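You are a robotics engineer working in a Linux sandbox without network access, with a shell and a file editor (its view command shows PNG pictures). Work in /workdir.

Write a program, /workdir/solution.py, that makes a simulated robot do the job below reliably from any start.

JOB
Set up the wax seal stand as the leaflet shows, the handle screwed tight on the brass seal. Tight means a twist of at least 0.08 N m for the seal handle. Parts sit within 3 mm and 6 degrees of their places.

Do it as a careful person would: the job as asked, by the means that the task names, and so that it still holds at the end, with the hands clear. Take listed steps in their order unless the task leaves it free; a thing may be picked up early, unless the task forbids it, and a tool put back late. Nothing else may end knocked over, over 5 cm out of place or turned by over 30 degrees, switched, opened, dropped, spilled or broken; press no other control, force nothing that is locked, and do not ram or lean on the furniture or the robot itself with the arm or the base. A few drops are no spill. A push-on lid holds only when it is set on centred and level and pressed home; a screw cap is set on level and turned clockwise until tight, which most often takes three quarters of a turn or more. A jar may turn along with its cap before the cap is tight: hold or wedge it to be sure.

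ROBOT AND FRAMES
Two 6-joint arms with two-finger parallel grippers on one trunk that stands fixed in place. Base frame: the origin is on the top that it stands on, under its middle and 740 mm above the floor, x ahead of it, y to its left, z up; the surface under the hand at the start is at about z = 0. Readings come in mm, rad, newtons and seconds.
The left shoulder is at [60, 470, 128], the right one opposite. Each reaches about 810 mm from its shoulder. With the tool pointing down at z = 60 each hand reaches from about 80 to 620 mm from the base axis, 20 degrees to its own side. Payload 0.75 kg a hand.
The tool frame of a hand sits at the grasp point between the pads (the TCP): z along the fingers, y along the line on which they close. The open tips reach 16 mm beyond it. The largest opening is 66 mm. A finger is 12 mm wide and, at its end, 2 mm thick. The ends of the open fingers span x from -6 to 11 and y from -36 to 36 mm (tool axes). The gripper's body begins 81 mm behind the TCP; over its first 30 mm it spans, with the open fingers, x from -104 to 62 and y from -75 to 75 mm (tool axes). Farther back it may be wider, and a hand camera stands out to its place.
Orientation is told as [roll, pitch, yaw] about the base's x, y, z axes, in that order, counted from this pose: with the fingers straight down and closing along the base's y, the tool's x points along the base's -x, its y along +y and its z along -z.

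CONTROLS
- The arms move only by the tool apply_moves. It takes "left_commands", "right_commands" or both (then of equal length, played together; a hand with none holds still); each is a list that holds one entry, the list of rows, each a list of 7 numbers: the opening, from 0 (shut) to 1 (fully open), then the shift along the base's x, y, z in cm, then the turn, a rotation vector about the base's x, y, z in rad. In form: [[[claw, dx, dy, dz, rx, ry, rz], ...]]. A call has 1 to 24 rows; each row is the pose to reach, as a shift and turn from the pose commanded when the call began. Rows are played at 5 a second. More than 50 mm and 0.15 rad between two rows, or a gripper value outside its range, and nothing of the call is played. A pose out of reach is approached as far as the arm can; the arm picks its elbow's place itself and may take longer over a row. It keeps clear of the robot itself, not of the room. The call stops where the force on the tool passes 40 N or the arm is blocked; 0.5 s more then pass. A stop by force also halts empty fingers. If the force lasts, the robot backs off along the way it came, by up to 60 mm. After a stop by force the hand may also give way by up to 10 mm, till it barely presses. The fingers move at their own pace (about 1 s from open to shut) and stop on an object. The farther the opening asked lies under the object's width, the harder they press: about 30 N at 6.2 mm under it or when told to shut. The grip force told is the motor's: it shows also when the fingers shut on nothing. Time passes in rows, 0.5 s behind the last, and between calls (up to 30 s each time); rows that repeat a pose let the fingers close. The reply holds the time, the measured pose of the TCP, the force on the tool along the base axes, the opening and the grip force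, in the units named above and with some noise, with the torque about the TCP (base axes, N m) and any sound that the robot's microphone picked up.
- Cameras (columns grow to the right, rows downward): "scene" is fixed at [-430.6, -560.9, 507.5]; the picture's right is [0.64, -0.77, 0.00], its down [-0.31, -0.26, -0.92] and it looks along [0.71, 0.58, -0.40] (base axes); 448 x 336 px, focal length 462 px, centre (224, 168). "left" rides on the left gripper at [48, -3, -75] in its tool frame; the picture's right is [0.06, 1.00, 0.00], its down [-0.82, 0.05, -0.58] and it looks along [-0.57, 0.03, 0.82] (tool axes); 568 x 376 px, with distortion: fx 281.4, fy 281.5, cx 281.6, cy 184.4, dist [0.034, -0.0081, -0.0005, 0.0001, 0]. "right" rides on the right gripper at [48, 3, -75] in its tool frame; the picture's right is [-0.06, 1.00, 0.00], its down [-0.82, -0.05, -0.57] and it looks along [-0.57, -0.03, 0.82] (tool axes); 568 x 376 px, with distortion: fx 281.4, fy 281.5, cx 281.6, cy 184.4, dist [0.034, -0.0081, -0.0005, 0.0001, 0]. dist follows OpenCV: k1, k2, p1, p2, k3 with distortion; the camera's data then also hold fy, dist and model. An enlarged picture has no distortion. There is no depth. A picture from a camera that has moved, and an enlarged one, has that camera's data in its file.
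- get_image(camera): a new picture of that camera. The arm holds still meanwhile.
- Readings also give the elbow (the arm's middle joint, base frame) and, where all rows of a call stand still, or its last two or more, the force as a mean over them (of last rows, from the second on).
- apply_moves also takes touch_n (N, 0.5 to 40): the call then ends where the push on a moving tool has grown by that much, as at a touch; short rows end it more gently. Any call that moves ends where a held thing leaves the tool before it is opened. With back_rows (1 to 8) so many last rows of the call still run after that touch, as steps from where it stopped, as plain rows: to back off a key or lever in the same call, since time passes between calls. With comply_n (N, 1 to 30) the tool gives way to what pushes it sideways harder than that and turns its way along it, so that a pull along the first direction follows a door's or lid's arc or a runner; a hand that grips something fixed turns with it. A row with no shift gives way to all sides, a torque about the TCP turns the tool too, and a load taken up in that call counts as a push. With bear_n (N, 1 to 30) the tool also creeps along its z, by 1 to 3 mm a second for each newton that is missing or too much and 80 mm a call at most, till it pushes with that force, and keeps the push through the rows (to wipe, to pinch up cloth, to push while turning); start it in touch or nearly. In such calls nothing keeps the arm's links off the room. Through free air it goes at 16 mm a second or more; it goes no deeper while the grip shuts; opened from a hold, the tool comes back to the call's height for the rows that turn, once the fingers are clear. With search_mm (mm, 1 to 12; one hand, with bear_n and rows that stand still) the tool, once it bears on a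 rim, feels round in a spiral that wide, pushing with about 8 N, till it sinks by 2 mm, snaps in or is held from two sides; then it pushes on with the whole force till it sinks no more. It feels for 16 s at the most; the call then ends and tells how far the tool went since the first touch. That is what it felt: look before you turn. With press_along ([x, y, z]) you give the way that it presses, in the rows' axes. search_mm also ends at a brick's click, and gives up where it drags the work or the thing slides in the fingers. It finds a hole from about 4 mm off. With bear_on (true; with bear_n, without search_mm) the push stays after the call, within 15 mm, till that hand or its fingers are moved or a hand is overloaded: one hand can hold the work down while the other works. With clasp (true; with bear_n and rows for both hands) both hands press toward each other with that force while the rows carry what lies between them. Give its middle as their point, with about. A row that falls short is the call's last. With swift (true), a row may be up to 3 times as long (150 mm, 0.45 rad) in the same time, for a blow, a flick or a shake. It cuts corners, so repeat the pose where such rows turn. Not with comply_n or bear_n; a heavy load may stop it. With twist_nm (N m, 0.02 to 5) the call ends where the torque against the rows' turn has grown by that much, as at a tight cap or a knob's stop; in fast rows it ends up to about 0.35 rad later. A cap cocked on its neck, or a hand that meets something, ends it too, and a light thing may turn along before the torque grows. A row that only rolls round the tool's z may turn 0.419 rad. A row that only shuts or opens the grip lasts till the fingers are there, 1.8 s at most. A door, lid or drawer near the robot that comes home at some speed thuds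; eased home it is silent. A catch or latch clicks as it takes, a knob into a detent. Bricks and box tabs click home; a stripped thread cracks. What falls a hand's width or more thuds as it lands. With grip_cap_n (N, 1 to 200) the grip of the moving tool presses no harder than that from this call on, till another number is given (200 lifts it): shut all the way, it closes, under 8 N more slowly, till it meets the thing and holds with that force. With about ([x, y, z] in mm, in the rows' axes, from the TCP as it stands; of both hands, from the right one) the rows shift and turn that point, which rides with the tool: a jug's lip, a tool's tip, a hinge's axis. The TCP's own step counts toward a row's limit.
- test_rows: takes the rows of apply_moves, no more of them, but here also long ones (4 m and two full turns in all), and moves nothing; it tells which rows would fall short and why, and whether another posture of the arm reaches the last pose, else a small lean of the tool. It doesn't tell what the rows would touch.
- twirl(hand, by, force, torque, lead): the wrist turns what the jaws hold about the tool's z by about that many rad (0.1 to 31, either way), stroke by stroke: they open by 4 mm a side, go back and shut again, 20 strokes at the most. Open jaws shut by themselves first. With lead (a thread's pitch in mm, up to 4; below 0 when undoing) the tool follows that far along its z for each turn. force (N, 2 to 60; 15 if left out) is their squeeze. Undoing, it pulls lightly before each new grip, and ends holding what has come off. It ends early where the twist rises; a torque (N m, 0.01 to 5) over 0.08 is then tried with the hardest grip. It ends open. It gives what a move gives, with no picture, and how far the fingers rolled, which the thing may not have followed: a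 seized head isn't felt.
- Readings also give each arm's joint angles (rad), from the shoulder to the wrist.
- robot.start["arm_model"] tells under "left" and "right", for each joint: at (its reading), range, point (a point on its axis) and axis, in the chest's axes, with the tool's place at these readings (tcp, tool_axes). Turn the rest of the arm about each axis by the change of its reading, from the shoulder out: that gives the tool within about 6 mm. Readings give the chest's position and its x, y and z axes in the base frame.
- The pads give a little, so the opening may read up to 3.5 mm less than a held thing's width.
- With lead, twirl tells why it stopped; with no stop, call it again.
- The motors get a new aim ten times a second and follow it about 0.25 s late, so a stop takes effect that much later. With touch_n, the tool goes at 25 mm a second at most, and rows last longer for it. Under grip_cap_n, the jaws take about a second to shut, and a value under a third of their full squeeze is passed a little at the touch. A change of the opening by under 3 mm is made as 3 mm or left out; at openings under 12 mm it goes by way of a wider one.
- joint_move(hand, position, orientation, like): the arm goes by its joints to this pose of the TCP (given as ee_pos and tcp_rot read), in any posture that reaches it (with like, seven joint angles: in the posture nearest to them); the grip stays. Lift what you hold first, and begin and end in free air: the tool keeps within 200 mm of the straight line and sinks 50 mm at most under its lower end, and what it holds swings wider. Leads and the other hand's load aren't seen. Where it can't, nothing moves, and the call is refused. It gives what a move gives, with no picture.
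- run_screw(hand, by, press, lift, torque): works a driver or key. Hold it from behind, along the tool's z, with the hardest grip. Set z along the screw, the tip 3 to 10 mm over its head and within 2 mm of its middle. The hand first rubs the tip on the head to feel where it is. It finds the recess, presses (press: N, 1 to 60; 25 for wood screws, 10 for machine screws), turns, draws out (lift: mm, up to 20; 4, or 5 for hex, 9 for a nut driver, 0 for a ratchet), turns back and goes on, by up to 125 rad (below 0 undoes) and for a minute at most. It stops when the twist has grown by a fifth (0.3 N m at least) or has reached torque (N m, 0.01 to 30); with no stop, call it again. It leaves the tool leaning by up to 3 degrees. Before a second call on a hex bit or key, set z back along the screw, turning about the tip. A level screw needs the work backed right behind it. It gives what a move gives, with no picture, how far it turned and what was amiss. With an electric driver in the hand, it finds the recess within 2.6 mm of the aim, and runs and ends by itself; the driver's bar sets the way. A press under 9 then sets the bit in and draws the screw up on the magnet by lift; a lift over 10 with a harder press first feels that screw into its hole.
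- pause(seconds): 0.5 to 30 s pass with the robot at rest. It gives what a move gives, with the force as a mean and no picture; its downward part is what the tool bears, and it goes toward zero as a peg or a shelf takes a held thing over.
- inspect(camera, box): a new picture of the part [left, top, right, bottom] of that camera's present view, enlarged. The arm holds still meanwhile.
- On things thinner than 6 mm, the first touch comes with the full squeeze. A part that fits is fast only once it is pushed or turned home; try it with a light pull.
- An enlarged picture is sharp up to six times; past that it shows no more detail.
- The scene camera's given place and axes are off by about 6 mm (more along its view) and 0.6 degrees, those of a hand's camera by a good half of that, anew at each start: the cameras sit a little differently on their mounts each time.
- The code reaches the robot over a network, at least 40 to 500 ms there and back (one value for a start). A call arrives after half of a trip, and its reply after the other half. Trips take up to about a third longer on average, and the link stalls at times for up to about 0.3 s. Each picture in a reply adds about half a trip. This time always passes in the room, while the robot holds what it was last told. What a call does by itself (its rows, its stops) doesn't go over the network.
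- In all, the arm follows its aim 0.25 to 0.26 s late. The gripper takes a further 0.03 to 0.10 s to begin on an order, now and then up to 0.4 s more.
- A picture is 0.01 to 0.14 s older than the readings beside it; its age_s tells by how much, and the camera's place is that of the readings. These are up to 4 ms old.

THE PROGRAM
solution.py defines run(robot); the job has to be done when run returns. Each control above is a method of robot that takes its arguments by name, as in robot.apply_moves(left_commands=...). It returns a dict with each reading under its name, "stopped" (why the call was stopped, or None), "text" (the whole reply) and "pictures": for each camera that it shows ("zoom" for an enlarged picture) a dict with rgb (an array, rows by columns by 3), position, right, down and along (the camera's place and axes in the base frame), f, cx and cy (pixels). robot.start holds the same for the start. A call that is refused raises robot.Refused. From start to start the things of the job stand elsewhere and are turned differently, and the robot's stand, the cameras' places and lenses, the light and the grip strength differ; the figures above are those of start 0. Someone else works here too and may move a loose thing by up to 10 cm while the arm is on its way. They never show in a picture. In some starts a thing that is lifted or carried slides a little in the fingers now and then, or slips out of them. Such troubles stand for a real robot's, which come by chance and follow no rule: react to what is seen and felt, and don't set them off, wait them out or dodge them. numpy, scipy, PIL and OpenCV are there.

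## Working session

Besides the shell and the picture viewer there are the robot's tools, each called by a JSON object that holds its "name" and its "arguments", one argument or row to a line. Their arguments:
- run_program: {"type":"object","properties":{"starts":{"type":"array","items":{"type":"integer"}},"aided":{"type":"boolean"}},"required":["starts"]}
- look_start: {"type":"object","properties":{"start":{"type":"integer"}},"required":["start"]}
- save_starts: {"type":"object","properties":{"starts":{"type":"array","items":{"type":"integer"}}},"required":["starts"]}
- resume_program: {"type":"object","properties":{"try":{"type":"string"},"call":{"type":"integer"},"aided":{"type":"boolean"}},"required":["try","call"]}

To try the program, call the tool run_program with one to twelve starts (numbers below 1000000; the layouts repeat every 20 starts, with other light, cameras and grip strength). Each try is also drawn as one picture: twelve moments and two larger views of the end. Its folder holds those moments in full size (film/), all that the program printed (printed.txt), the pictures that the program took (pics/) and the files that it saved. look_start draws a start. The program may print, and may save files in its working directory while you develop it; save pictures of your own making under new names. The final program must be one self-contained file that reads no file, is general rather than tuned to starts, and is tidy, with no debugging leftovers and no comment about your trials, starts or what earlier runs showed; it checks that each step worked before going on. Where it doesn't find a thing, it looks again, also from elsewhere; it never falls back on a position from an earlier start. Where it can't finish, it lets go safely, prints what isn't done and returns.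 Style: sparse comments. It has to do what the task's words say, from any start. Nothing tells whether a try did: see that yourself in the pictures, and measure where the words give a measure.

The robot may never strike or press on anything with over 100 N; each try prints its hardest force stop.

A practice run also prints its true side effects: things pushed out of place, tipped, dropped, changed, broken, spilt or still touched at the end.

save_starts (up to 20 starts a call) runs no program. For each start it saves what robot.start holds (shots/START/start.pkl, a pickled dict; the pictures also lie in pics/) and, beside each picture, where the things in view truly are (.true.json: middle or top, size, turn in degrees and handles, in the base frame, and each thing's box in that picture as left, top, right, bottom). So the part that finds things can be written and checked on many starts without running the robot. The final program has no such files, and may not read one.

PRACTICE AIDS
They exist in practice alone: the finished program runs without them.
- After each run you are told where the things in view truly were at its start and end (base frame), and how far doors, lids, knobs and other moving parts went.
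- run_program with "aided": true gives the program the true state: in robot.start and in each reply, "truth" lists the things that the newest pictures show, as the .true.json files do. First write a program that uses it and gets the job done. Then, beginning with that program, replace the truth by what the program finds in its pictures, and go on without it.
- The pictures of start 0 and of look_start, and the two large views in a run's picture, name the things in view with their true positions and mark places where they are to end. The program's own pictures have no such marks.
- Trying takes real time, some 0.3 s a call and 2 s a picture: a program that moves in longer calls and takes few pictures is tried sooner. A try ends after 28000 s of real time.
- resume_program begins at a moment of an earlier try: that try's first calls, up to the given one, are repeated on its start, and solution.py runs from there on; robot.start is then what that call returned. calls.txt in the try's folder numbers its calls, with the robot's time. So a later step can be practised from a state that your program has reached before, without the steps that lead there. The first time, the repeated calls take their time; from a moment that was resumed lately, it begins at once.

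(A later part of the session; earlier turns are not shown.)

```bash
cd /workdir && cat src/d_parts.py
```

```text
# How far a part may lie from a guess: shifts in mm, turns in rad.
LOOSE = [10, 10, 4, 0.15, 0.15, 0.3]
# How far off an outline its edge is sought, round by round.
REACHES = np.array([9, 8, 6, 5, 4, 3, 2, 1.4, 1, 0.7, 0.5])
FREE_MAT = np.array([0, -180, MAT_Z])


def ring(radius, z, at=(0, 0), count=32):
    a = np.arange(count) * 2 * np.pi / count
    return np.c_[at[0] + radius * np.cos(a), at[1] + radius * np.sin(a), np.full(count, float(z))]


def turned(*profile, at=(0, 0), count=32):
    return np.concatenate([ring(radius, z, at, count) for radius, z in profile])


def square(half, z):
    return np.array([[half, half, z], [-half, half, z], [-half, -half, z], [half, -half, z]], float)


def outward(loop):
    normals = unit((np.roll(loop, -1, 0) - loop)[:, ::-1] * [1, -1])
    return normals * np.sign(((loop - loop.mean(0)) * normals).sum())


def beyond(uv, loop):
    """How far the points lie outside a convex loop."""
    return ((uv[:, None] - loop) * outward(loop)).sum(-1).max(1)


def find_edges(view, uv, normals, colours, reach):
    """Offset along each normal to the likeliest edge, its clearness, and whether the colour ends there."""
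    step = max(0.5, reach / 25)
    t = np.arange(-reach - 4 * step, reach + 4.1 * step, step)
    line = uv[:, None] + normals[:, None] * t[:, None]
    beside = normals[:, None, ::-1] * [1.5, -1.5]
    tones = sum(view.sample(view.tones, line + k * beside) for k in (-1, 0, 1)) / 3
    slope = norm(tones[:, 3:] - tones[:, :-3])
    own = np.take_along_axis(view.pick(view.colours, line), colours[:, None, None], 2)[..., 0]
    ends = cv2.blur(own[:, :-7] - own[:, 7:], (3, 1))
    left, here, right = slope[:, 1:-3], slope[:, 2:-2], slope[:, 3:-1]
    t = t[3:-4] + step / 2
    score = np.minimum(here, 1.5 + 0.1 * here) * (0.3 + np.maximum(ends, -0.2)) * np.exp(-1.5 * (t / reach) ** 2)
    score *= (here >= left) & (here >= right) & view.shows(line[:, 3:-4])
    best = np.arange(len(uv)), score.argmax(1)
    shift = 0.5 * (left - right)[best] / np.minimum((left - 2 * here + right)[best], -1e-6)
    return t[best[1]] + step * shift, np.minimum(here[best], 1) * (score[best] > 0), ends[best]


def tilt(pose):
    return angle(pose.R[..., 2], Z)


class Shape:
    """Convex pieces and rims (closed lines on its top or bottom), each with the colour inside it."""

    def __init__(self, pieces, rims=(), counts=lambda points: True, window=()):
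        self.pieces, self.rims, self.counts, self.window = pieces, list(rims), counts, window
        self.points = np.concatenate([points for points, _ in pieces or rims])
        inner = [points + share * (np.roll(points, len(points) * k // 4, 0) - points)
                 for points, _ in pieces for share, k in ((0.25, 1), (0.5, 1), (0.75, 1), (0.3, 2), (0.5, 2))]
        self.body = np.concatenate([self.points] + inner)
        self.middle = (self.points.min(0) + self.points.max(0)) / 2

    def outline(self, view, pose, count=160):
        """Points of the shape on its outlines in the view, their normals there, and the colours inside."""
        loops = []
        for points, colour in self.pieces:
            uv = view.project(pose(points))
            hull = cv2.convexHull(uv.astype(np.float32), returnPoints=False)[:, 0]
            loops.append((points[hull], uv[hull], colour))
        height = (view.cam.p - pose(self.middle[None])[0]) @ pose.R[:, 2]
        loops += [(points, view.project(pose(points)), colour) for points, colour in self.rims
                  if (height > 20 if points[0, 2] >= self.middle[2] else height < -20)]
        sides = [norm(np.roll(uv, -1, 0) - uv) + 1e-6 for _, uv, _ in loops]
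        normals = [outward(uv) for _, uv, _ in loops]
        spacing, found = sum(side.sum() for side in sides) / count, []
        for k, (points, uv, colour) in enumerate(loops):
            ends = np.cumsum(sides[k])
            s = np.arange(spacing / 2, ends[-1], spacing)
            j = np.searchsorted(ends, s)
            back = ((ends[j] - s) / sides[k][j])[:, None]
            points = points[j] * back + np.roll(points, -1, 0)[j] * (1 - back)
            uv = view.project(pose(points))
            keep = view.shows(uv) & self.counts(view.frame(pose(points)))
            if k < len(self.pieces):
                free = [beyond(uv, loop[1]) > 1 for loop in loops[:k] + loops[k + 1:len(self.pieces)]]
                through = [beyond(uv, view.project(pose(rim))) < -1.5 for rim in self.window]
                keep &= np.all(free, 0) | (np.all(through, 0) if through else False)
            found.append(np.c_[points, normals[k][j], np.full(len(j), colour)][keep])
        found = np.concatenate(found)
        return found[:, :3], found[:, 3:5], found[:, 5].astype(int)

    def fit(self, views, guess, sd, wide=5, fine=0.7, resting=False):
        """The pose that lays the outlines on the pictures' edges, and the share of them that it explains."""
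        pose, hold = guess, np.diag(1 / np.array(sd, float) ** 2)
        start = guess(self.middle[None])[0]
        for reach in REACHES[(REACHES <= wide) & (REACHES >= fine)]:
            middle = pose(self.middle[None])[0]
            info, pull = hold.copy(), hold @ np.r_[start - middle, pose.to(guess)[3:]]
            hits = total = 0
            for view in views:
                points, normals, colours = self.outline(view, pose)
                if len(points) < 8:
                    continue
                points = pose(points)
                uv, scale = view.project(points), view.f / norm(middle - view.cam.p)
                pixels = max(reach * scale, 2)
                miss, clear, ends = find_edges(view, uv, normals, colours, pixels)
                g = np.stack([((view.project(points + 0.01 * e) - uv) * normals).sum(1) * 100 for e in np.eye(3)], 1)
                J = np.c_[g, np.cross(points - middle, g)]
                w = clear * (0.5 + np.maximum(ends, 0)) / (1 + (2 * miss / pixels) ** 2) ** 2
                w /= 4 * (0.5 + (0.1 * pixels) ** 2 + (0.15 * scale) ** 2)
                info, pull = info + (J.T * w) @ J, pull + (J.T * w) @ miss
                hits += (clear * (0.6 + 0.4 * (ends > 0.25)) * (np.abs(miss) < 0.6 + 0.3 * scale)).sum()
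                total += len(miss)
            if resting:
                points = pose(self.body)
                lowest, above = points[(points[:, 2] - ground_level(points, 1.5)).argmin()], self.lowest(pose)
                J = np.r_[Z, np.cross(lowest - middle, Z)]
                w = 4 / (1 + (above / (reach if above > 0 else max(reach, 4))) ** 2) ** 2
                info, pull = info + w * np.outer(J, J), pull - w * J * above
            step = np.linalg.solve(info, pull)
            pose = Pose(middle + step[:3], rot(step[3:])) @ Pose(pose.p - middle, pose.R)
        return pose, hits / (total + 20)


class Rest:
    """A way in which a part can lie, pitched by so many degrees with a point of its axis over the origin.

    It is spotted from afar by its `blob`: colour, radius and height. The ends of a `long` one
    may lie at different heights.
    """

    def __init__(self, pitch, blob, yaws, over=0, long=False, roll=0):
        self.pose = Pose(R=rot(Y * pitch * DEG) @ rot(Z * roll * DEG)) @ Pose(-Z * over)
        self.blob, self.yaws, self.long = blob, yaws, long


class Part(Shape):
    """A loose part. It looks the same after a turn of `repeat` degrees about its axis; a `mark` tells its top."""

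    def __init__(self, name, pieces, rims, repeat, rests, window=(), mark=None):
        super().__init__(pieces, rims, lambda points: STAND.distance(points) > 0.3, window)
        self.name, self.repeat, self.rests, self.mark = name, repeat * DEG, rests, mark

    def lowest(self, poses, margin=1.5):
        """Height of the lowest point over the ground."""
        points = poses(self.body)
        return (points[..., 2] - ground_level(points, margin)).min(-1)

    def dropped(self, poses):
        return poses.moved(np.multiply.outer(-self.lowest(poses), Z))

    def laid(self, rest, spot, yaw):
        """The pose in which it settles at this spot."""
        pitches = np.arange(-12, 21, 2) if rest.long else np.zeros(1)
        poses = Pose([*spot, 0], rot(Z * yaw * DEG)) @ Pose(np.outer(0 * pitches, Z), rot(np.outer(pitches * DEG, Y)))
        poses = self.dropped(poses @ rest.pose)
        return poses[poses(self.middle[None])[:, 0, 2].argmin()]

    def on_mat(self, rests):
        return [self.laid(rest, FREE_MAT[:2], 0) for rest in rests]

    def rolled(self, pose):
        """The same pose of a part that does not stand level, with its x axis pointing downmost."""
        if abs(pose.R[2, 2]) > 0.99 or self is SPOON:
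            return pose
        roll = np.arctan2(-pose.R[2, 1], -pose.R[2, 0])
        return pose @ Pose(R=rot(Z * self.repeat * np.round(roll / self.repeat)))

    def guesses(self, rest, spot):
        """Poses in which it could lie with its blob over this spot."""
        poses = [self.laid(rest, spot, yaw) for yaw in rest.yaws]
        for middle, half in ((MAT_MID, MAT_HALF), (0, STAND_HALF)):
            beyond = np.abs(spot - middle) - half
            k = beyond.argmax()
            if abs(beyond[k] - 3) < 12 and not rest.long:
                tip = np.cross(Z, np.eye(3)[k] * np.sign(spot - middle)[k]) * 20 * DEG
                poses += [self.dropped(pose.moved(turn=tip)) for pose in poses]
        return poses

    def spots(self, rest, views, count):
        """Places where the views show a blob of its colour and size."""
        colour, radius, height = rest.blob
        cells = np.moveaxis(np.mgrid[-250:201:2.5, -440:441:2.5], 0, -1)
        points = np.concatenate([cells, ground_level(cells)[..., None] + height], -1)
        sums, weights = np.zeros((2,) + cells.shape[:2])
        for view in views:
            uv, ray = view.project(points), points - view.cam.p
            w = view.shows(uv) * (ray[..., 2] / norm(ray)) ** 4 * (300 / np.maximum(norm(ray), 200)) ** 2
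            sums, weights = sums + w * view.pick(view.colours[..., colour], uv), weights + w
        seen = sums / (weights + 0.05) * (np.abs(cells) > STAND_HALF).any(-1) ** (colour == PALE)
        r = norm(np.moveaxis(np.mgrid[-16:17, -16:17], 0, -1)) * 2.5
        inside, around = r <= radius, (r > radius + 3) & (r < radius + 11)
        score = cv2.filter2D(seen, -1, inside / inside.sum() - 1.5 * around / around.sum())
        peaks = (score >= cv2.dilate(score, np.ones((9, 9)))) & (score > 0.1)
        return cells[peaks][np.argsort(-score[peaks])[:count]]

    def tint(self, views, pose):
        """How well the colours within its outline agree."""
        sums = count = 0
        for view in views:
            for points, colour in self.pieces + self.rims[:1]:
                uv = view.project(pose(0.3 * points.mean(0) + 0.7 * points)[::max(len(points) // 12, 1)])
                seen = view.pick(view.colours, uv[view.shows(uv)])
                glare = 0.25 * seen[:, PALE] * (colour in (GOLD, COPPER))
                shade = 0.25 * seen[:, GREY] * (colour == PALE and abs(pose.R[2, 2]) < 0.5)
                sums, count = sums + (seen[:, colour] + glare + shade).sum(), count + len(seen)
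        return sums / (count + 3)

    def apart(self, a, b):
        """How far its shape in one pose stands off that in the other."""
        return norm(a(self.points)[:, None] - b(self.points)).min(1).max()

    def shown(self, view, pose):
        return view.shows(view.project(pose(self.points))).mean()

    def best_views(self, views, pose, count):
        worth = [self.shown(view, pose) ** 2 * view.f / norm(view.cam.p - pose.p) for view in views]
        return [views[k] for k in np.argsort(worth)[::-1][:count] if worth[k] > 0.4 * max(worth)]

    def follow(self, views, guess, sd=LOOSE, wide=5, fine=0.7):
        """Its pose near the guess, level if it seems to lie so, and how well that fits."""
        pose, share = self.fit(views, guess, sd, wide, fine, resting=True)
        pose = self.rolled(pose)
        for rest in self.rests:
            up = pose.R @ rest.pose.R[2]
            if not rest.long and angle(up, Z) < 16 * DEG:
                middle, turn = pose(self.middle[None])[0], unit(np.cross(up, Z)) * angle(up, Z)
                level = self.dropped(Pose(middle, rot(turn)) @ pose.moved(-middle))
                borne = ground_level(middle, 2) >= ground_level(level(self.points), 1.5).max()
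                if borne and abs(level.p[2] - pose.p[2]) < 4:
                    flat = self.fit(views, level, [5, 5, 0.1, 0.002, 0.002, 0.2], 3)
                    pose, share = flat if flat[1] > share - 0.12 else (pose, share)
                break
        share *= np.interp(self.lowest(pose, 6), [-7, -4], [0.5, 1])
        return pose, share * min(0.3 + 3 * self.tint(views, pose), 1) * self.marked(views, pose)

    def marked(self, views, pose):
        """How far the enlarged views bear out that its top is where the pose has it."""
        return self.mark([view for view in views if view.f > 500], pose) if self.mark else 1

    def measure(self, views, guess):
        """Its pose in close views. Unless it clearly lies the usual way up, all others are tried."""
        fits = [self.follow(views, guess)]
        pose, share = fits[0]
        if share < 0.62 or angle(pose.R @ self.rests[0].pose.R[2], Z) > 35 * DEG:
            middle, dice = pose(self.middle[None])[0], np.random.default_rng(0)
            for rest in self.rests:
                for yaw in np.arange(0, 360, 12) * DEG:
                    R = rot(dice.normal(0, [0.2, 0.2, 0.01])) @ rot(Z * yaw) @ rest.pose.R
                    other = self.dropped(Pose(middle + dice.normal(0, 2, 3), R) @ Pose(-self.middle))
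                    other, score = self.follow(views, other, [10, 10, 6, 0.3, 0.3, 0.3], 8)
                    fits.append((other, score - 0.04))
        return best_fit(fits)

    def find_at(self, views, rest, spot):
        guesses = self.guesses(rest, spot)
        near = self.best_views(views, guesses[0], 3)
        guesses.sort(key=lambda pose: -self.tint(near, pose))
        fits = [self.follow(near, guess, LOOSE, 8, 1) for guess in guesses[:3 if rest.long else 6]]
        return best_fit(fits)

    def find(self, views, toppled=False):
        """Its likeliest pose in the views, or None, and the share of its outline that fits."""
        fits = [(None, 0)]
        for rest in self.rests if toppled else self.rests[:1]:
            spots = self.spots(rest, views, 4)
            for spot in list(spots) + [spot + step for spot in spots[:2] for step in ring(8, 0, count=5)[:, :2]]:
                fits.append(self.find_at(views, rest, spot))
                if fits[-1][1] > 0.55:
                    break
        return best_fit(fits)


def shows_wick(view, face):
    scale, shade = view.f / norm(view.cam.p - face.p), np.log(view.rgb.mean(2) + 10)
    dots = np.abs(cv2.GaussianBlur(shade, (0, 0), 0.35 * scale) - cv2.GaussianBlur(shade, (0, 0), 0.9 * scale))
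    inner = view.pick(dots, view.project(face(turned(*[(r / 2, z) for r in range(1, 6) for z in (15, 17)]))))
    outer = view.pick(dots, view.project(face(turned(*[(r, 15) for r in range(6, 13)]))))
    return inner.max() > 4 * np.percentile(outer, 90) + 0.012


def wick_mark(views, pose):
    """The wick shows as a dot on the tea light's top, and there is none on its bottom."""
    verdicts = []
    for view in views:
        side = unit(view.cam.p - pose.p - 8 * pose.R[:, 2]) @ pose.R[:, 2]
        if abs(side) > 0.2:
            face = pose if side > 0 else pose @ Pose(Z * 16, rot(X * np.pi))
            verdicts.append(1 if shows_wick(view, face) == (side > 0) else 0.3)
    return max(verdicts, default=1 if tilt(pose) < 45 * DEG else 0.96)


def stud_mark(views, pose):
    views = [view for view in views if angle(view.cam.p - pose.p, pose.R[:, 2]) < 65 * DEG]
    if not views:
        return 1 if tilt(pose) < 45 * DEG else 0.88
    return min(0.3 + 2.5 * STUD.fit(views, pose, [0.5] * 3 + [0.01] * 3, 1, 0.5)[1], 1)


def spoon_roll(views):
    """How the spoon has rolled about its round grip, in views within its supposed pose."""
    guesses = [Pose(R=rot(X * roll * DEG)) for roll in (0, -7, 7)]
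    return best_fit(SPOON.fit(views, guess, [0.3, 0.5, 0.3, 0.1, 0.01, 0.01], 3, 0.5) for guess in guesses)


STUD = Shape([(turned((4, 17.5), (4, 24), (3, 25)), GOLD)], [(ring(3, 25), GOLD)])
LEGS = 25.5 * np.array([[1, 0], [0, 1], [-1, 0], [0, -1]])
SQUARE_POCKET = np.array([0, -68, 0])
TEA_LIGHT = Part(
    "tea light", [(turned((18, 0), (19.05, 1.25), (19.05, 15.9)), PALE)],
    [(ring(19.1, 15.9), PALE), (ring(18, 0), PALE), (ring(19.05, 1.4), PALE)], 1,
    [Rest(0, (PALE, 18, 16), [0]), Rest(180, (PALE, 18, 16), [0]), Rest(90, (PALE, 13, 25), range(0, 360, 15), 8)],
    mark=wick_mark)
# Upside down, it rests on its wax rather than on the cup's thin rim.
TEA_LIGHT.body[:, 2] = np.minimum(TEA_LIGHT.body[:, 2], 15)
STOVE = Part(
    "stove", [(turned((29.05, 41), (29.05, 53)), COPPER)]
    + [(turned((1.8, 0.2), (2.42, 1.2), (2.42, 41), at=at, count=12), COPPER) for at in LEGS],
    [(ring(29.05, 53), COPPER), (ring(15, 53), DARK)], 90,
    [Rest(0, (COPPER, 28, 53), range(0, 90, 15)), Rest(180, (COPPER, 28, 12), range(0, 90, 15)),
     Rest(78, (COPPER, 18, 32), range(0, 360, 10), 45, True, 45)], window=[ring(15, 53), ring(15, 48)])
SPOON = Part(
    "spoon", [(turned((9.9, -12.8), (15.6, -6.4), (17.6, 0)), GOLD),
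              (turned((1.6, 19), (1.6, 45), count=12)[:, [2, 0, 1]], GOLD),
              (turned((4.8, 45), (6.25, 49), (6.25, 101), (3.8, 105))[:, [2, 0, 1]], BROWN)],
    [(ring(15.8, 0), WAX)], 360,
    [Rest(0, (WAX, 15, 14), range(0, 360, 5), 0, True), Rest(180, (GOLD, 16, 8), range(0, 360, 5), 0, True)])
SEAL = Part(
    "seal", [(np.r_[square(11, 0), square(12.05, 1), square(12.05, 17)], GOLD),
             (turned((4, 17), (4, 24), (3, 25)), GOLD)],
    [(square(12.05, 17), GOLD)], 90,
    [Rest(0, (GOLD, 13, 14), [0, 30, 60]), Rest(90, (GOLD, 13, 16), range(0, 360, 20), 10),
     Rest(139, (GOLD, 13, 16), range(0, 360, 20), 9)], mark=stud_mark)
HANDLE = Part(
    "handle", [(turned((8, 0), (8, 12)), GOLD), (turned((8, 12), (7, 28.4)), BROWN),
               (turned((7, 28.4), (13, 46), (13, 62), (7, 69)), BROWN)], [], 1,
    [Rest(90, (BROWN, 13, 13), range(0, 360, 10), 51, True), Rest(0, (BROWN, 13, 55), [0])])
PARTS = [TEA_LIGHT, STOVE, SPOON, SEAL, HANDLE]
STAND_TOP = Shape([], [(ring(3.1, STAND_Z, at, 16), DARK) for at in LEGS]
                  + [(ring(19.65, STAND_Z), GREY), (square(12.5, STAND_Z) + SQUARE_POCKET, GREY),
                     (square(1, STAND_Z) * [*STAND_HALF, 1], PALE)])
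FINGERTIPS = Shape([(points, DARK) for points in finger_points(FULL_OPENING, FINGER[[0, 3]])],
                   counts=lambda points: points[:, 2] > -6)
```

```bash
cd /workdir && cat src/f_job.py | sed -n 1,330p
```

```text
class Fitting:
    """How a part is held and where it goes.

    It is `width` wide between the fingers. The `seating` grasps put it in place, the `turning` ones
    only lay it elsewhere or another way up. It meets its seat `entry` above its goal, with this much
    `slack`, and any of the `turns` about the vertical will do there. It is aimed `drop` above its goal.
    """

    def __init__(self, width, seating, turning, goal, entry, slack, turns, drop=0.0):
        self.width, self.entry, self.slack, self.drop = width, entry, slack, drop
        self.seating = len(seating)
        self.grasps = Pose.stack([grasp for grasp, _ in seating + turning])
        self.costs = np.array([cost for _, cost in seating + turning])
        self.goals = Pose.stack([goal.moved(turn=Z * turn * DEG) for turn in turns])


def grasps_at(spot, depth, yaws, leans, cost=0, level=True, pad=3.0, roll=0):
    """Grasps with the fingertips that deep beyond the spot, each with its cost; `level` ones should not lean."""
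    found = [(rot(X * roll * DEG) @ facing(yaw * DEG, lean * DEG), cost + level * (lean / 12) ** 2)
             for yaw in yaws for lean in leans]
    return [(Pose(spot - axes @ [pad, 0, FINGER[0, 0] - depth], axes), cost) for axes, cost in found]


def turning_grasps(spot, depth, yaws, leans, cost=0):
    return grasps_at(spot, depth, yaws, [side * lean for lean in leans for side in (1, -1)], cost, False)


LEANS, AROUND, SQUARELY = range(-24, 25, 12), range(0, 360, 20), range(0, 360, 90)
SEAL_HOME = SQUARE_POCKET + Z * POCKET_Z
# The thread's length, the turn of one stroke, and the twist aimed at beyond the wrist's friction.
THREAD, STROKE, TIGHT = 5.0, 2.5, 0.15
FITTINGS = {
    TEA_LIGHT: Fitting(
        38, grasps_at(Z * 10, 4.8, AROUND, LEANS) + grasps_at(Z * 12, 4, AROUND, LEANS, 4),
        turning_grasps(Z * 8.5, 4.5, [0, 180], [36, 45, 54, 90, 126, 135, 144])
        + grasps_at(Z * 4, 4, range(0, 360, 45), [180], level=False),
        Pose(Z * POCKET_Z), 7, 0.55, range(0, 360, 40), 2.5),
    STOVE: Fitting(
        58, grasps_at(Z * 47, 17, SQUARELY, LEANS)
        + grasps_at(Z * 47, 17, [yaw for yaw in range(0, 360, 15) if yaw % 90], LEANS, 1),
        turning_grasps(Z * 47, 12, range(0, 360, 15), [42])
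        + turning_grasps(Z * 45, 4.5, range(45, 360, 90), [80, 122, 134, 180]),
        Pose(Z * POCKET_Z), 7, 0.55, SQUARELY),
    SPOON: Fitting(
        12.5, [grasp for x, cost in ((56, 0), (50, 1), (63, 2), (94, 8))
               for grasp in grasps_at(X * x, 6, [180], range(-30, 31, 6), cost)],
        [grasp for x in (56, 70, 82, 95) for roll in (0, -18, 18)
         for grasp in grasps_at(X * x, 6 - abs(roll) / 7, [0, 180], LEANS, x / 20, roll=roll)]
        + [grasp for x in (66, 80) for grasp in turning_grasps(X * x, 4, [0, 180], [122, 130, 138, 160, 180])],
        Pose([0, 0, 82.3], rot(Z * 90 * DEG)), 11, 0.7, [0]),
    SEAL: Fitting(
        24, grasps_at(Z * 10, 5.3, SQUARELY, LEANS) + grasps_at(Z * 12, 4, SQUARELY, LEANS, 6),
        turning_grasps(Z * 9, 5, SQUARELY, [35, 45, 55, 90, 115, 135]),
        Pose(SEAL_HOME), 7, 0.5, SQUARELY, 3),
    HANDLE: Fitting(
        26, grasps_at(Z * 54, 14, range(0, 360, 30), [0], pad=0),
        grasps_at(Z * 54, 10, [0, 180], [-108, -96, -84, -72, -66, -60, -54, -48, -42, 50, 72, 90, 108], level=False)
        + grasps_at(Z * 54, 6, [-20, 20, 160, 200], [-108, -90, -72, -54, 72, 90, 108], 2, level=False),
        Pose(SEAL_HOME + Z * (17 + THREAD)), 3, 0.6, range(0, 360, 30)),
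}
# An overturned spoon is stood on its bowl like this, and falls the right way up.
STEEP = Rest(-64, None, [])
# Height of the first lift, height in the end, and share of the way toward free air.
WAYS_OUT = [(0, 0, 0), (47, 47, 0), (60, 60, 0), (74, 74, 0), (100, 100, 0), (47, 74, 0.4), (74, 74, 0.4),
            (130, 130, 0), (47, 105, 0.7), (105, 105, 0.4), (105, 105, 0.9), (150, 150, 0.6)]
# Points that the left hand looks at (x, y, yaw of the view); the right hand mirrors them.
SURVEY = [(80, 220, 20), (-100, 230, 170), (-80, 70, 120), (90, 50, 40)]
LOOKOUTS = [(-60, 200, 80), (80, 170, 80), (-90, 60, 60), (90, 40, 110), (-20, 330, 90), (-170, 170, 110),
            (120, 330, 20), (-150, 300, 130), (170, 140, 30)]
SPARE_SPOTS = [(x, side * y) for side in (1, -1) for x, y in ((-40, 160), (20, 200), (75, 150), (90, 45))]


def backed(pose, distance):
    """The pose drawn back along its own z."""
    return pose @ Pose(-Z * distance)


class Job:
    def __init__(self, robot):
        self.robot = robot
        self.arms = [Arm(robot, "left"), Arm(robot, "right")]
        self.places, self.seated = {}, {}
        self.surveyed = self.tight = False
        self.stand = Pose()
        self.held = self.hold = self.carrier = None
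        self.failures = {part: np.zeros((2, 1, len(FITTINGS[part].costs))) for part in PARTS}
        self.choice = None

    # Moving about

    def other(self, arm):
        return self.arms[arm is self.arms[0]]

    def room(self, arm, without=None):
        blocks = GROUND + [STAND, LEAFLET] + FORK + PEG_AND_REST + [block.at(arm.base()) for block in ROBOT]
        return blocks + [block.at(pose) for part, pose in self.places.items() if part is not without
                         for block in BULK[part]]

    def airspace(self, arm):
        """What to pass over, wherever the loose parts may have been put meanwhile."""
        blocks = self.room(arm, self.held) + [LOW_PARTS]
        if STOVE not in self.seated and self.held is not STOVE:
            middle = self.places[STOVE].p * [1, 1, 0] if STOVE in self.places else np.zeros(3)
            blocks.append(drum(middle, 130 if STOVE in self.places else 600, 62))
        return blocks

    def ways_out(self, arm, q, blocks, load):
        """Joint waypoints that lift the hand and draw it toward free air, each way with its clearance."""
        tool, balls, ways = arm.tool(q), hand_balls(arm.width), []
        lowest = (tool(balls[:, :3])[:, 2] - balls[:, 3]).min()
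        lowest = lowest if load is None else min(lowest, tool(load)[:, 2].min())
        inward, steps = (np.array([-10, arm.sign * 130, 0]) - tool.p) * [1, 1, 0], np.arange(1, 5)[:, None] / 4
        for first, level, pull in WAYS_OUT:
            lift, end = Z * max(first - lowest, 0), Z * max(level - lowest, 0) + pull * inward
            shifts = np.r_[steps * lift, lift + steps * (end - lift)]
            qs, ok = arm.solve(Pose(tool.p + shifts, np.broadcast_to(tool.R, (8, 3, 3))), q)
            if ok.all():
                ways.append((qs, clearance(arm, qs[3:], blocks, arm.width, self.other(arm), load).min()))
        return [way for way in ways if way[1] > 2]

    def route(self, arm, start, goal):
        """Legs of joint waypoints that lift the hand, swing it over and lower it, or None."""
        load = self.hold(self.held.points[::3]) if self.held and arm is self.carrier else None
        blocks, best = self.airspace(arm), (0, None)
        outs, backs = (self.ways_out(arm, q, blocks, load) for q in (start, goal))
        for i, k in sorted(np.ndindex(len(outs), len(backs)), key=lambda pair: sum(pair) + max(pair)):
            (out, first), (back, last) = outs[i], backs[k]
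            if min(first, last) > best[0] + 2:
                swing = clearance(arm, np.linspace(out[-1], back[-1], 30), blocks, arm.width, self.other(arm), load)
                least = min(first, last, swing.min())
                if least > best[0] + 2:
                    best = least, [out, back[-1:], np.r_[back[::-1], [goal]]]
                if least > 9:
                    break
        return best[1]

    def travel(self, arm, goal):
        legs = self.route(arm, arm.q, goal)
        if legs is None:
            via = arm.solve(arm.base() @ Pose([290, arm.sign * 160, 200], facing(-arm.sign)))[0]
            via[5] = (arm.q[5] + goal[5]) / 2
            first, second = self.route(arm, arm.q, via), self.route(arm, via, goal)
            if first is None or second is None:
                raise Blocked("there is no free way for the %s arm" % arm.side)
            legs = first + second
        for leg in legs:
            if np.abs(leg[-1] - arm.q).max() > 0.02:
                steps = [q for q, before in zip(leg, np.r_[[arm.q], leg]) if np.abs(q - before).max() > 1e-3]
                check(arm.follow(steps, 20 if self.held else 30))

    def park(self, arm):
        if np.abs(arm.parked() - arm.q).max() > 0.1:
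            self.travel(arm, arm.parked())

    def aim(self, arm, point, distance, yaw, slant):
        """Points the hand's camera at the point, as nearly from the given side and slant as it can."""
        self.park(self.other(arm))
        options = np.array(list(product(range(0, 360, 15), range(-30, 31, 15), (1, 1.25))))
        axes = rot(Z * options[:, :1] * DEG) @ rot(Y * options[:, 1:2] * DEG) @ DOWN
        cams = Pose(0 * options, axes) @ arm.camera_mount()
        sight = cams.R @ unit(np.array([0, -0.28, 1]))
        q, ok = arm.solve(Pose(point - sight * distance * options[:, 2:] - cams.p, axes))
        ok &= clearance(arm, q, self.airspace(arm), FULL_OPENING, self.other(arm)) > 14
        cost = np.abs(angle(sight, -Z) / DEG - slant) / 10 + np.abs((options[:, 0] - yaw + 180) % 360 - 180) / 40
        cost += 3 * options[:, 2] + 4 * np.maximum(np.abs(q[:, 0]) - 1.8, 0)
        for goal in q[ok][np.argsort(cost[ok])[:5]]:
            with suppress(Blocked):
                self.travel(arm, goal)
                return arm.fix(arm.look())
        return None

    # Finding things

    def find_mat(self, arm):
        check(self.other(arm).follow([self.other(arm).parked()]))
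        for x, y, z, yaw, lean in ((250, 170, 210, 60, 20), (230, 190, 170, 75, 25), (280, 200, 240, 90, 25),
                                   (220, 170, 190, 30, 25), (260, 170, 150, 90, 5)):
            pose = arm.base() @ Pose([x, arm.sign * y, z], facing(-arm.sign * yaw * DEG, lean * DEG))
            check(arm.follow([arm.solve(pose)[0]]))
            view = arm.look()
            read, fix = view.cam, fix_on_mat(view, True, True)
            view.cam = fix[0] if fix else read
            offset = stand_offset(view) if fix else None
            if offset is not None:
                arm.cal[18:20] = arm.cal_mean[18:20] = arm.cal[18:20] + (view.cam.p - offset - read.p)[:2]
                arm.fixes.append((view.q, view.cam.moved(-offset), fix[1]))
                arm.calibrate()
                return view
        raise Lost("the mat was not found")

    def survey(self):
        first = [self.find_mat(arm) for arm in self.arms]
        views = []
        for arm, view in zip(self.arms, first):
            own = [view] + [self.aim(arm, [x, arm.sign * y, 10], 290, -arm.sign * yaw, 15) for x, y, yaw in SURVEY]
            more = (self.aim(arm, [x, arm.sign * y, 10], 290, -arm.sign * yaw, 15) for x, y, yaw in LOOKOUTS[::-1])
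            own = [view for view in own if view]
            while not arm.find_fingers(own):
                own.append(next(filter(None, more), None))
                if own[-1] is None:
                    raise Lost("the fingertips were not found in the %s camera" % arm.side)
            for view in own:
                arm.place_view(view)
            views += own
        self.surveyed = True
        for part in PARTS:
            pose, share = part.find(views)
            if share > 0.45:
                self.places[part] = pose
        for part in PARTS:
            if part not in self.places:
                with suppress(Lost):
                    self.search(part)

    def search(self, part, near=None):
        """Looks all over the table for a part, beginning where it was last."""
        self.places.pop(part, None)
        spots = [(x, side * y, -side * yaw) for x, y, yaw in LOOKOUTS for side in (1, -1)]
        if near is not None:
            spots = [(*near[:2], -np.sign(near[1]) * 90)] + sorted(spots, key=lambda spot: norm(spot[:2] - near[:2]))
        for x, y, yaw in spots:
            view = self.aim(self.arms[int(y < 0)], [x, y, 10], 270, yaw, 22)
            pose, share = part.find([view], True) if view else (None, 0)
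            if share > 0.5:
                self.places[part] = pose
                return
        raise Lost("the %s was not found" % part.name)

    def notice(self, view):
        """Takes note of loose parts that the view shows in new places. Returns whether there are any."""
        moved = False
        for part, pose in list(self.places.items()):
            if part in self.seated or part is self.held:
                continue
            now, share = part.follow([view], pose) if part.shown(view, pose) > 0.5 else (None, 0)
            if share < 0.6:
                now, share = best_fit([(now, share), part.find([view])])
            if share > 0.55 and part.shown(view, now) > 0.6 and part.apart(now, pose) > 5:
                self.places[part], moved = now, True
        return moved

    # Planning

    def efforts(self, arm, part, places, grasps):
        """Joint angles and effort (infinite where it cannot be done) for each place with each grasp."""
        tools = places[:, None] @ grasps
        qs, efforts = np.zeros(tools.p.shape[:2] + (6,)), np.full(tools.p.shape[:2], np.inf)
        index = np.argwhere((tools.R[..., 2, 2] < -0.24) & (np.abs(tools.R[..., 2, 1]) < 0.5))
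        if len(index) == 0:
            return qs, efforts
        blocks, width = self.room(arm, part), min(FITTINGS[part].width + 8, FULL_OPENING)
        raised = [block for block in blocks if block not in GROUND + [STAND]]
        q, (bend, least) = None, np.full((2, len(index)), np.inf)
        for back, lift in ((0, 0), (45, 0), (0, 45)):
            near, ok = arm.solve(backed(tools[tuple(index.T)], back).moved(Z * lift), q)
            if not ok.any():
                return qs, efforts
            index, q, near = index[ok], (near if q is None else q)[ok], near[ok]
            bend = np.minimum(bend[ok], near[:, 2])
            least = np.minimum(least[ok], clearance(arm, near, raised, width) - 0.08 * (back + lift))
        least = np.minimum(least, clearance(arm, q, GROUND + [STAND], width) * 3 + 3)
        limit = np.minimum(q - arm.limits[:, 0], arm.limits[:, 1] - q).min(-1)
        effort = 0.15 / np.maximum(limit, 0.05) + 8 / np.maximum(least, 0.5) + 0.25 / np.maximum(bend - 0.45, 0.05) ** 2
        effort += q[:, 3] ** 2 + 0.3 / q[:, 4] + 8 * tools.R[(*index.T, 2, 1)] ** 2
        qs[tuple(index.T)], efforts[tuple(index.T)] = q, np.where(least > 1, effort, np.inf)
        return qs, efforts

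    def spare_places(self, part, lying):
        """Poses in which the part could be put down on free parts of the mat, lying in one of these ways."""
        lying = [pose.moved(-pose(part.middle[None])[0] * [1, 1, 0]) for pose in lying]
        poses = Pose.stack([Pose([*spot, 0], rot(Z * yaw * DEG)) @ pose
                            for spot in SPARE_SPOTS for yaw in range(0, 360, 30) for pose in lying])
        points = poses(part.points[::3])
        blocks = [block for block in self.room(self.arms[0], part) if block not in GROUND]
        return poses[(gap(points, blocks).min(-1) > 20) & (ground_level(points, 5) > 0).all(-1)]

    def plan(self, part, toward=None):
        """The part's next move on the easiest way to its seat, or toward a rest; None if there is none."""
        def either_arm(places, grasps):
            return (np.array(column) for column in zip(*[self.efforts(arm, part, places, grasps) for arm in self.arms]))

        fitting = FITTINGS[part]
        q_start, start = either_arm(Pose.stack([self.places[part]]), fitting.grasps)
        start += 5 * self.failures[part]
        if part is SPOON and tilt(self.places[part]) > 90 * DEG:
            toward = STEEP
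        if toward:
            places = self.spare_places(part, part.on_mat([toward]))
            q_end, end = either_arm(places, fitting.grasps)
        else:
            places = fitting.goals
            q_end, end = either_arm(self.stand @ places.moved(Z * fitting.drop), fitting.grasps[:fitting.seating])
        best, spare = (np.inf, None), None
        for moves in range(1, 5):
            count = end.shape[2]
            swing = np.abs(q_end - q_start[:, :, :count]).sum(-1)
            total = start[..., :count] + fitting.costs[:count] + end + 0.3 * swing
            side, place, grasp = np.unravel_index(total.argmin(), total.shape)
            if total.min() < best[0]:
                best = total.min(), (self.arms[side], fitting.grasps[grasp], places[place], moves == 1 and not toward)
                self.choice = part, (side, 0, grasp)
            if best[0] < 16 * moves or not np.isfinite(start).any():
                break
            if spare is None:
                places = self.spare_places(part, part.on_mat(part.rests))
                q_end, spare = either_arm(places, fitting.grasps)
            onward = (spare[..., :count] + fitting.costs[:count] + end.min(1, keepdims=True)).min((0, 2))
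            end = spare + onward[:, None] + 6
        return best[1]

    # Taking parts

    def reach_for(self, part):
        """Brings a hand over the part, measuring it from two sides. Returns the plan for it."""
        for _ in range(7):
            if part not in self.places:
                self.search(part)
            plan = self.plan(part)
            arm = plan[0] if plan else self.arms[int(self.places[part].p[1] < 0)]
            if arm.opening < FULL_OPENING:
                check(arm.grip(FULL_OPENING))
            pose = self.places[part]
            middle, sight = pose(part.middle[None])[0], (pose @ plan[1]).R @ -X if plan else X
            yaw = np.arctan2(sight[1], sight[0]) / DEG
            aside = self.aim(arm, middle, 190, yaw + 70, 30)
            if aside and self.notice(aside):
                continue
            if plan:
```

```bash
cd /workdir && cat src/f_job.py | sed -n 330,650p
```

```text
            if plan:
                self.travel(arm, arm.solve(backed(pose @ plan[1], 45))[0])
            near = arm.fix(arm.look()) if plan else self.aim(arm, middle, 150, yaw - 20, 20)
            if near and self.notice(near):
                continue
            share = 0
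            if near:
                views = [near, arm.zoom(near, pose(part.points))] + [aside] * bool(aside and near.fixed)
                self.places[part], share = part.measure(views, pose)
            if share < 0.3:
                self.search(part, pose.p)
            elif plan and norm(pose.to(self.places[part])[3:]) < 12 * DEG and norm(pose.p - self.places[part].p) < 8:
                return plan
        raise Lost("no way was found to take the %s" % part.name)

    def take(self, arm, part, grasp):
        width, pose = FITTINGS[part].width, self.places[part] @ grasp
        tips = pose(np.concatenate(finger_points(min(width + 9, FULL_OPENING))))
        pose = pose.moved(Z * max((ground_level(tips) + 0.5 - tips[:, 2]).max(), 0))
        check(arm.grip(width + 9))
        for distance in (22, 9, 3, 0):
            check(arm.straight(backed(pose, distance), 10))
        arm.settle(pose, [1.2, 1.2, 0.8])
        self.hold = arm.tool().inv() @ self.places[part]
        self.hold.p[1] -= self.hold(grasp.p[None])[0, 1]
        self.close_on(arm, part)
        self.held, self.carrier = part, arm
        check(arm.straight(arm.tool().moved(Z * 14), 6))
        self.check_hold(arm, True)

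    def close_on(self, arm, part):
        arm.grip(0)
        if not -5 < arm.width - FITTINGS[part].width < 2.5:
            raise Trouble("the %s was not gripped" % part.name)

    def check_hold(self, arm, first=False):
        """Measures how the part lies in the fingers, and the stand if that is near."""
        part = self.held
        view = arm.fix(arm.look())
        views = [view, arm.zoom(view, (view.tool @ self.hold)(part.points))]
        inside = [v.within(v.tool) for v in views]
        slack = np.array([1.5, 0.5, 1.5, 0.03, 0.1, 0.05])
        firm = slack if first else slack * [0.15, 0.15, 0.15, 0.15, 0.15, 0.7]
        hold, share = part.fit(inside, self.hold, firm, 3, 0.5)
        if part is SPOON:
            roll, share = spoon_roll([v.within(view.tool @ hold) for v in views])
            hold = hold @ roll
        for sd, wide, doubt, gain in ((slack, 3, 0.8, 0.08), (slack * [5, 2, 5, 2, 3, 2], 9, 0.6, 0.15)):
            score = share * part.marked(inside, hold)
            if score < doubt:
                slid = part.fit(inside, self.hold, sd, wide, 0.5)
                hold, share = slid if slid[1] * part.marked(inside, slid[0]) > score + gain else (hold, share)
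        if share < 0.2:
            raise Trouble("the %s is not seen in the hand" % part.name)
        self.hold = hold
        if norm(view.tool.p - self.stand.p) < 160:
            self.measure_stand(view)

    def measure_stand(self, view):
        """Checks whether the stand has slid on the mat."""
        covering = [(part, self.places[part]) for part in self.seated] + [(self.held, view.tool @ self.hold)]
        for part, pose in covering:
            for points, _ in part.pieces:
                view.cover(pose(points), 3)
        home = STAND_TOP.fit([view], Pose(), [0.4, 0.4, 0.01, 0.001, 0.001, 0.005], 2)
        slid = STAND_TOP.fit([view], self.stand, [3, 3, 0.01, 0.001, 0.001, 0.02])
        stand, share = slid if slid[1] > home[1] + 0.06 else home
        if share > 0.35:
            self.stand = stand

    def let_go(self, arm):
        part = self.held
        self.places[part] = arm.tool() @ self.hold
        self.held = None
        arm.grip(FITTINGS[part].width + 9)
        self.withdraw(arm)

    def withdraw(self, arm):
        for distance in (12, 30):
            check(arm.straight(backed(arm.tool(), distance), 8))

    def set_down(self, arm, place):
        self.travel(arm, arm.solve(place.moved(Z * 25) @ self.hold.inv())[0])
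        with suppress(Trouble):
            self.check_hold(arm)
        for above in (12, 5, 1, -1.5):
            check(arm.straight(place.moved(Z * above) @ self.hold.inv(), 6))
        part = self.held
        self.let_go(arm)
        self.places[part] = place
        if part is SPOON and abs(place.R[2, 0]) > 0.5:
            self.search(part, place.p)

    # Seating parts

    def seat(self, arm, goal):
        """Lowers the held part to its goal on the stand, and lets it go once it is seen to be in."""
        part, entry = self.held, FITTINGS[self.held].entry

        def over(height):
            return self.stand @ goal.moved(Z * height) @ self.hold.inv()

        def offset():
            return (arm.tool() @ self.hold).p - (self.stand @ goal).p

        def lowest():
            """The height at which the fingertips reach the stand's top."""
            return max(STAND_Z - over(0)(finger_points(arm.width)[0])[:, 2].min(), 0)

        def lined_up(slack):
            """Sinks in small steps, until it happens to hover right over the seat."""
            for above in (4, 2.5, 1.5, 1):
                pose = over(entry + above)
                if norm(arm.tool().to(pose)[3:]) < 0.5 * DEG:
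                    pose = arm.tool().moved(Z * (entry + above) - offset())
                check(arm.straight(pose))
                if offset()[2] < entry + 2.5 and norm(offset()[:2]) < slack:
                    return True
                if offset()[2] < entry + 0.3:
                    return False
            return False

        self.travel(arm, arm.solve(over(entry + 22))[0])
        self.check_hold(arm)
        check(arm.straight(over(entry + 13), 8))
        for attempt in range(15):
            check(arm.straight(over(entry + 7), 8))
            if attempt % 3 == 0:
                self.check_hold(arm)
            floor = max(entry - 4, lowest())
            if lined_up(FITTINGS[part].slack * (1 + attempt / 20)) or offset()[2] < entry - 1.2:
                check(arm.straight(arm.tool().moved(Z * min(floor - offset()[2], 0)), 2))
                self.check_hold(arm)
                if offset()[2] < (entry + floor) / 2 + 0.3:
                    break
            check(arm.straight(arm.tool().moved(Z * (entry + 10 - offset()[2])), 8))
        else:
            raise Trouble("the %s did not go in" % part.name)
        if part is HANDLE:
            goal = goal.moved(turn=-Z * np.clip(arm.limits[5, 1] - 0.2 - arm.q[5], 0, 0.8))
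            check(arm.straight(over(-0.5)))
        elif offset()[2] > lowest() + 1.5:
            check(arm.straight(over(lowest()), 2))
        self.let_go(arm)

    def tighten(self):
        """Screws the handle down stroke by stroke, until the wrist feels it tight."""
        fitting, here = FITTINGS[HANDLE], Pose.stack([self.places[HANDLE]])
        arm = min(self.arms, key=lambda arm: self.efforts(arm, HANDLE, here, fitting.grasps[:fitting.seating])[1].min())

        def over(height):
            sight = arm.tool().R @ -X
            return Pose(self.places[HANDLE].p + Z * height, facing(np.arctan2(sight[1], sight[0])))

        self.park(self.other(arm))
        check(arm.grip(fitting.width + 12))
        start = arm.solve(over(120))[0]
        self.travel(arm, np.r_[start[:5], -STROKE / 2])
        check(arm.anchor())
        check(arm.straight(over(105)))
        self.measure_handle(arm)
        for height in (90, 70, 57):
            check(arm.straight(over(height), 10))
        frictions = [0.04]
        for stroke in range(18):
            to_go = self.measure_handle(arm)
            if stroke > 6 and to_go > THREAD - 0.5:
                del self.seated[HANDLE]
                raise Trouble("the handle's thread did not catch")
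            arm.settle(over(57), [0.5, 0.5, 2.5])
            check(arm.bear_down())
            self.close_on(arm, HANDLE)
            if stroke > 1 and to_go > THREAD - 0.5:
                check(arm.straight(arm.tool().moved(-Z)))
            if to_go > 1:
                arm.roll(STROKE, twist_nm=0.25)
            ceiling = arm.tool().p[2] + 1.5
            while to_go <= 1 and arm.q[5] < STROKE / 2 and arm.tool().p[2] < ceiling and not self.tight:
                check(arm.roll(0.1))
                self.tight = arm.bears_twist(np.mean(frictions) + TIGHT) and to_go < 0.9
            check(arm.grip(fitting.width + 12))
            if self.tight:
                self.seated[HANDLE] = self.seated[HANDLE].moved(-Z * THREAD)
                return check(arm.straight(over(115), 8))
            check(arm.roll(-STROKE / 2 - arm.q[5], 0.35))
            frictions.append(-arm.twist)
        raise Trouble("the handle did not get tight")

    def measure_handle(self, arm):
        """How far the handle, standing on the stud, is still above the seal."""
        view = arm.fix(arm.look())
        views = [view, arm.zoom(view, self.places[HANDLE](HANDLE.points))]
        pose, share = HANDLE.fit(views, self.places[HANDLE], [2, 2, 2, 0.03, 0.03, 0.01], 3, 0.5)
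        miss = (self.stand.inv() @ pose).p - self.seated[HANDLE].p
        if share < 0.25 or norm(miss[:2]) > 4 or tilt(pose) > 8 * DEG:
            raise Trouble("the handle does not stand on the seal")
        self.places[HANDLE] = pose
        return miss[2] + THREAD

    def in_place(self, arm, part, goal, yaws):
        """Whether the part is seen to sit in its seat. In doubt, views from more sides are added."""
        views = []
        for yaw in yaws:
            view = arm.fix(arm.look()) if yaw is None else self.aim(arm, goal(part.middle[None])[0], 170, yaw, 35)
            if view is None:
                continue
            views += [view, arm.zoom(view, goal(part.points))]
            seated = part.fit(views, goal, [0.5, 0.5, 0.5, 0.01, 0.01, 0.02], 2)
            guesses = goal, goal.moved(Z * FITTINGS[part].entry)
            other = best_fit(part.fit(views, guess, [4, 4, 4, 0.15, 0.15, 0.1]) for guess in guesses)
            self.places[part], share = other if other[1] > seated[1] + 0.08 else seated
            if part is SPOON:
                roll, share = spoon_roll([v.within(other[0]) for v in views])
                self.places[part] = other[0] @ roll
            miss = goal.to(self.places[part])
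            if share * part.marked(views, goal) > 0.33 and norm(miss[:3]) < 2.5 and norm(miss[3:5]) < 3.5 * DEG:
                return True
        return False

    def review(self):
        """Looks at the topmost seated parts again, and takes those that have moved for loose."""
        for arm, stack in zip(self.arms, ((SPOON, STOVE, TEA_LIGHT), (HANDLE, SEAL))):
            for part in [part for part in stack if part in self.seated]:
                goal = self.places[part] if part is HANDLE else self.stand @ self.seated[part]
                if self.in_place(arm, part, goal, (0, 70, -70)):
                    break
                del self.seated[part]
                self.tight &= part is not HANDLE

    # The job

    def move(self, part):
        """Seats the part, or puts it down where it can be taken for that."""
        arm, grasp, place, final = self.reach_for(part)
        self.take(arm, part, grasp)
        if not final:
            return self.set_down(arm, place)
        self.seat(arm, place)
        if self.in_place(arm, part, self.stand @ place, (None, 0, 70, -70)):
            self.seated[part] = place

    def put_aside(self, arm):
        """Puts the held part down on the mat: in one of its rests if that can be done, else as it is held."""
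        part = self.held
        check(arm.straight(arm.tool().moved(Z * 15), 8))
        as_held = part.dropped(Pose(FREE_MAT, arm.tool().R @ self.hold.R))
        for lying in [part.on_mat(part.rests)] + [[as_held.moved(Z * height)] for height in (0, 6, 15)]:
            places = self.spare_places(part, lying)
            effort = self.efforts(arm, part, places, Pose.stack([self.hold.inv()]))[1][:, 0]
            for k in np.argsort(effort + norm(places.p - arm.tool().p) / 100)[:min(np.isfinite(effort).sum(), 5)]:
                with suppress(Blocked):
                    return self.set_down(arm, places[k])
        raise Trouble("there is no place to put down the %s" % part.name)

    def empty_hands(self):
        """Puts down what is held and frees the fingers. Returns the part that was lost, if any."""
        arm, part = self.carrier, self.held
        if part:
            arm.grip(0)
            if arm.width > FITTINGS[part].width - 6:
                return self.put_aside(arm)
            self.held = None
            self.places[part] = arm.tool() @ self.hold
            check(arm.straight(arm.tool().moved(Z * 25), 8))
            arm.grip(FULL_OPENING)
            return part
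        for arm in self.arms:
            if arm.opening < FULL_OPENING:
                arm.grip(max(arm.opening, arm.width + 9 * (arm.opening == 0)))
                self.withdraw(arm)
        return None

    def undone(self):
        steps = ["the %s is not in its place" % part.name for part in PARTS if part not in self.seated]
        return steps + ["the handle is not screwed tight"] * (not self.tight)

    def work(self):
        setbacks, failed = 0, False
        for _ in range(40):
            try:
                if failed:
                    lost = self.empty_hands()
                    near = lost and self.places.pop(lost).p
                    self.review()
                    if lost:
                        self.search(lost, near)
                    failed = False
                if not self.surveyed:
                    self.survey()
                loose = [part for part in PARTS if part not in self.seated]
                if loose:
                    self.move(loose[0])
                    continue
                if not self.tight:
                    self.tighten()
                self.review()
                if not self.undone():
                    return
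            except (Trouble, self.robot.Refused) as trouble:
                setbacks, failed = setbacks + (5 if isinstance(trouble, Lost) else 1), True
                if self.choice:
                    self.failures[self.choice[0]][self.choice[1]] += 1
                if setbacks > 14:
                    raise

    def leave(self):
        with suppress(Trouble, self.robot.Refused):
            self.empty_hands()
        for arm in self.arms:
            with suppress(Trouble, self.robot.Refused):
                self.park(arm)


def run(robot):
    job = Job(robot)
    try:
        job.work()
    except (Trouble, robot.Refused) as trouble:
        print("Stopped: %s." % trouble)
    job.leave()
    print("Not done: %s." % "; ".join(job.undone()) if job.undone() else "Done.")
```

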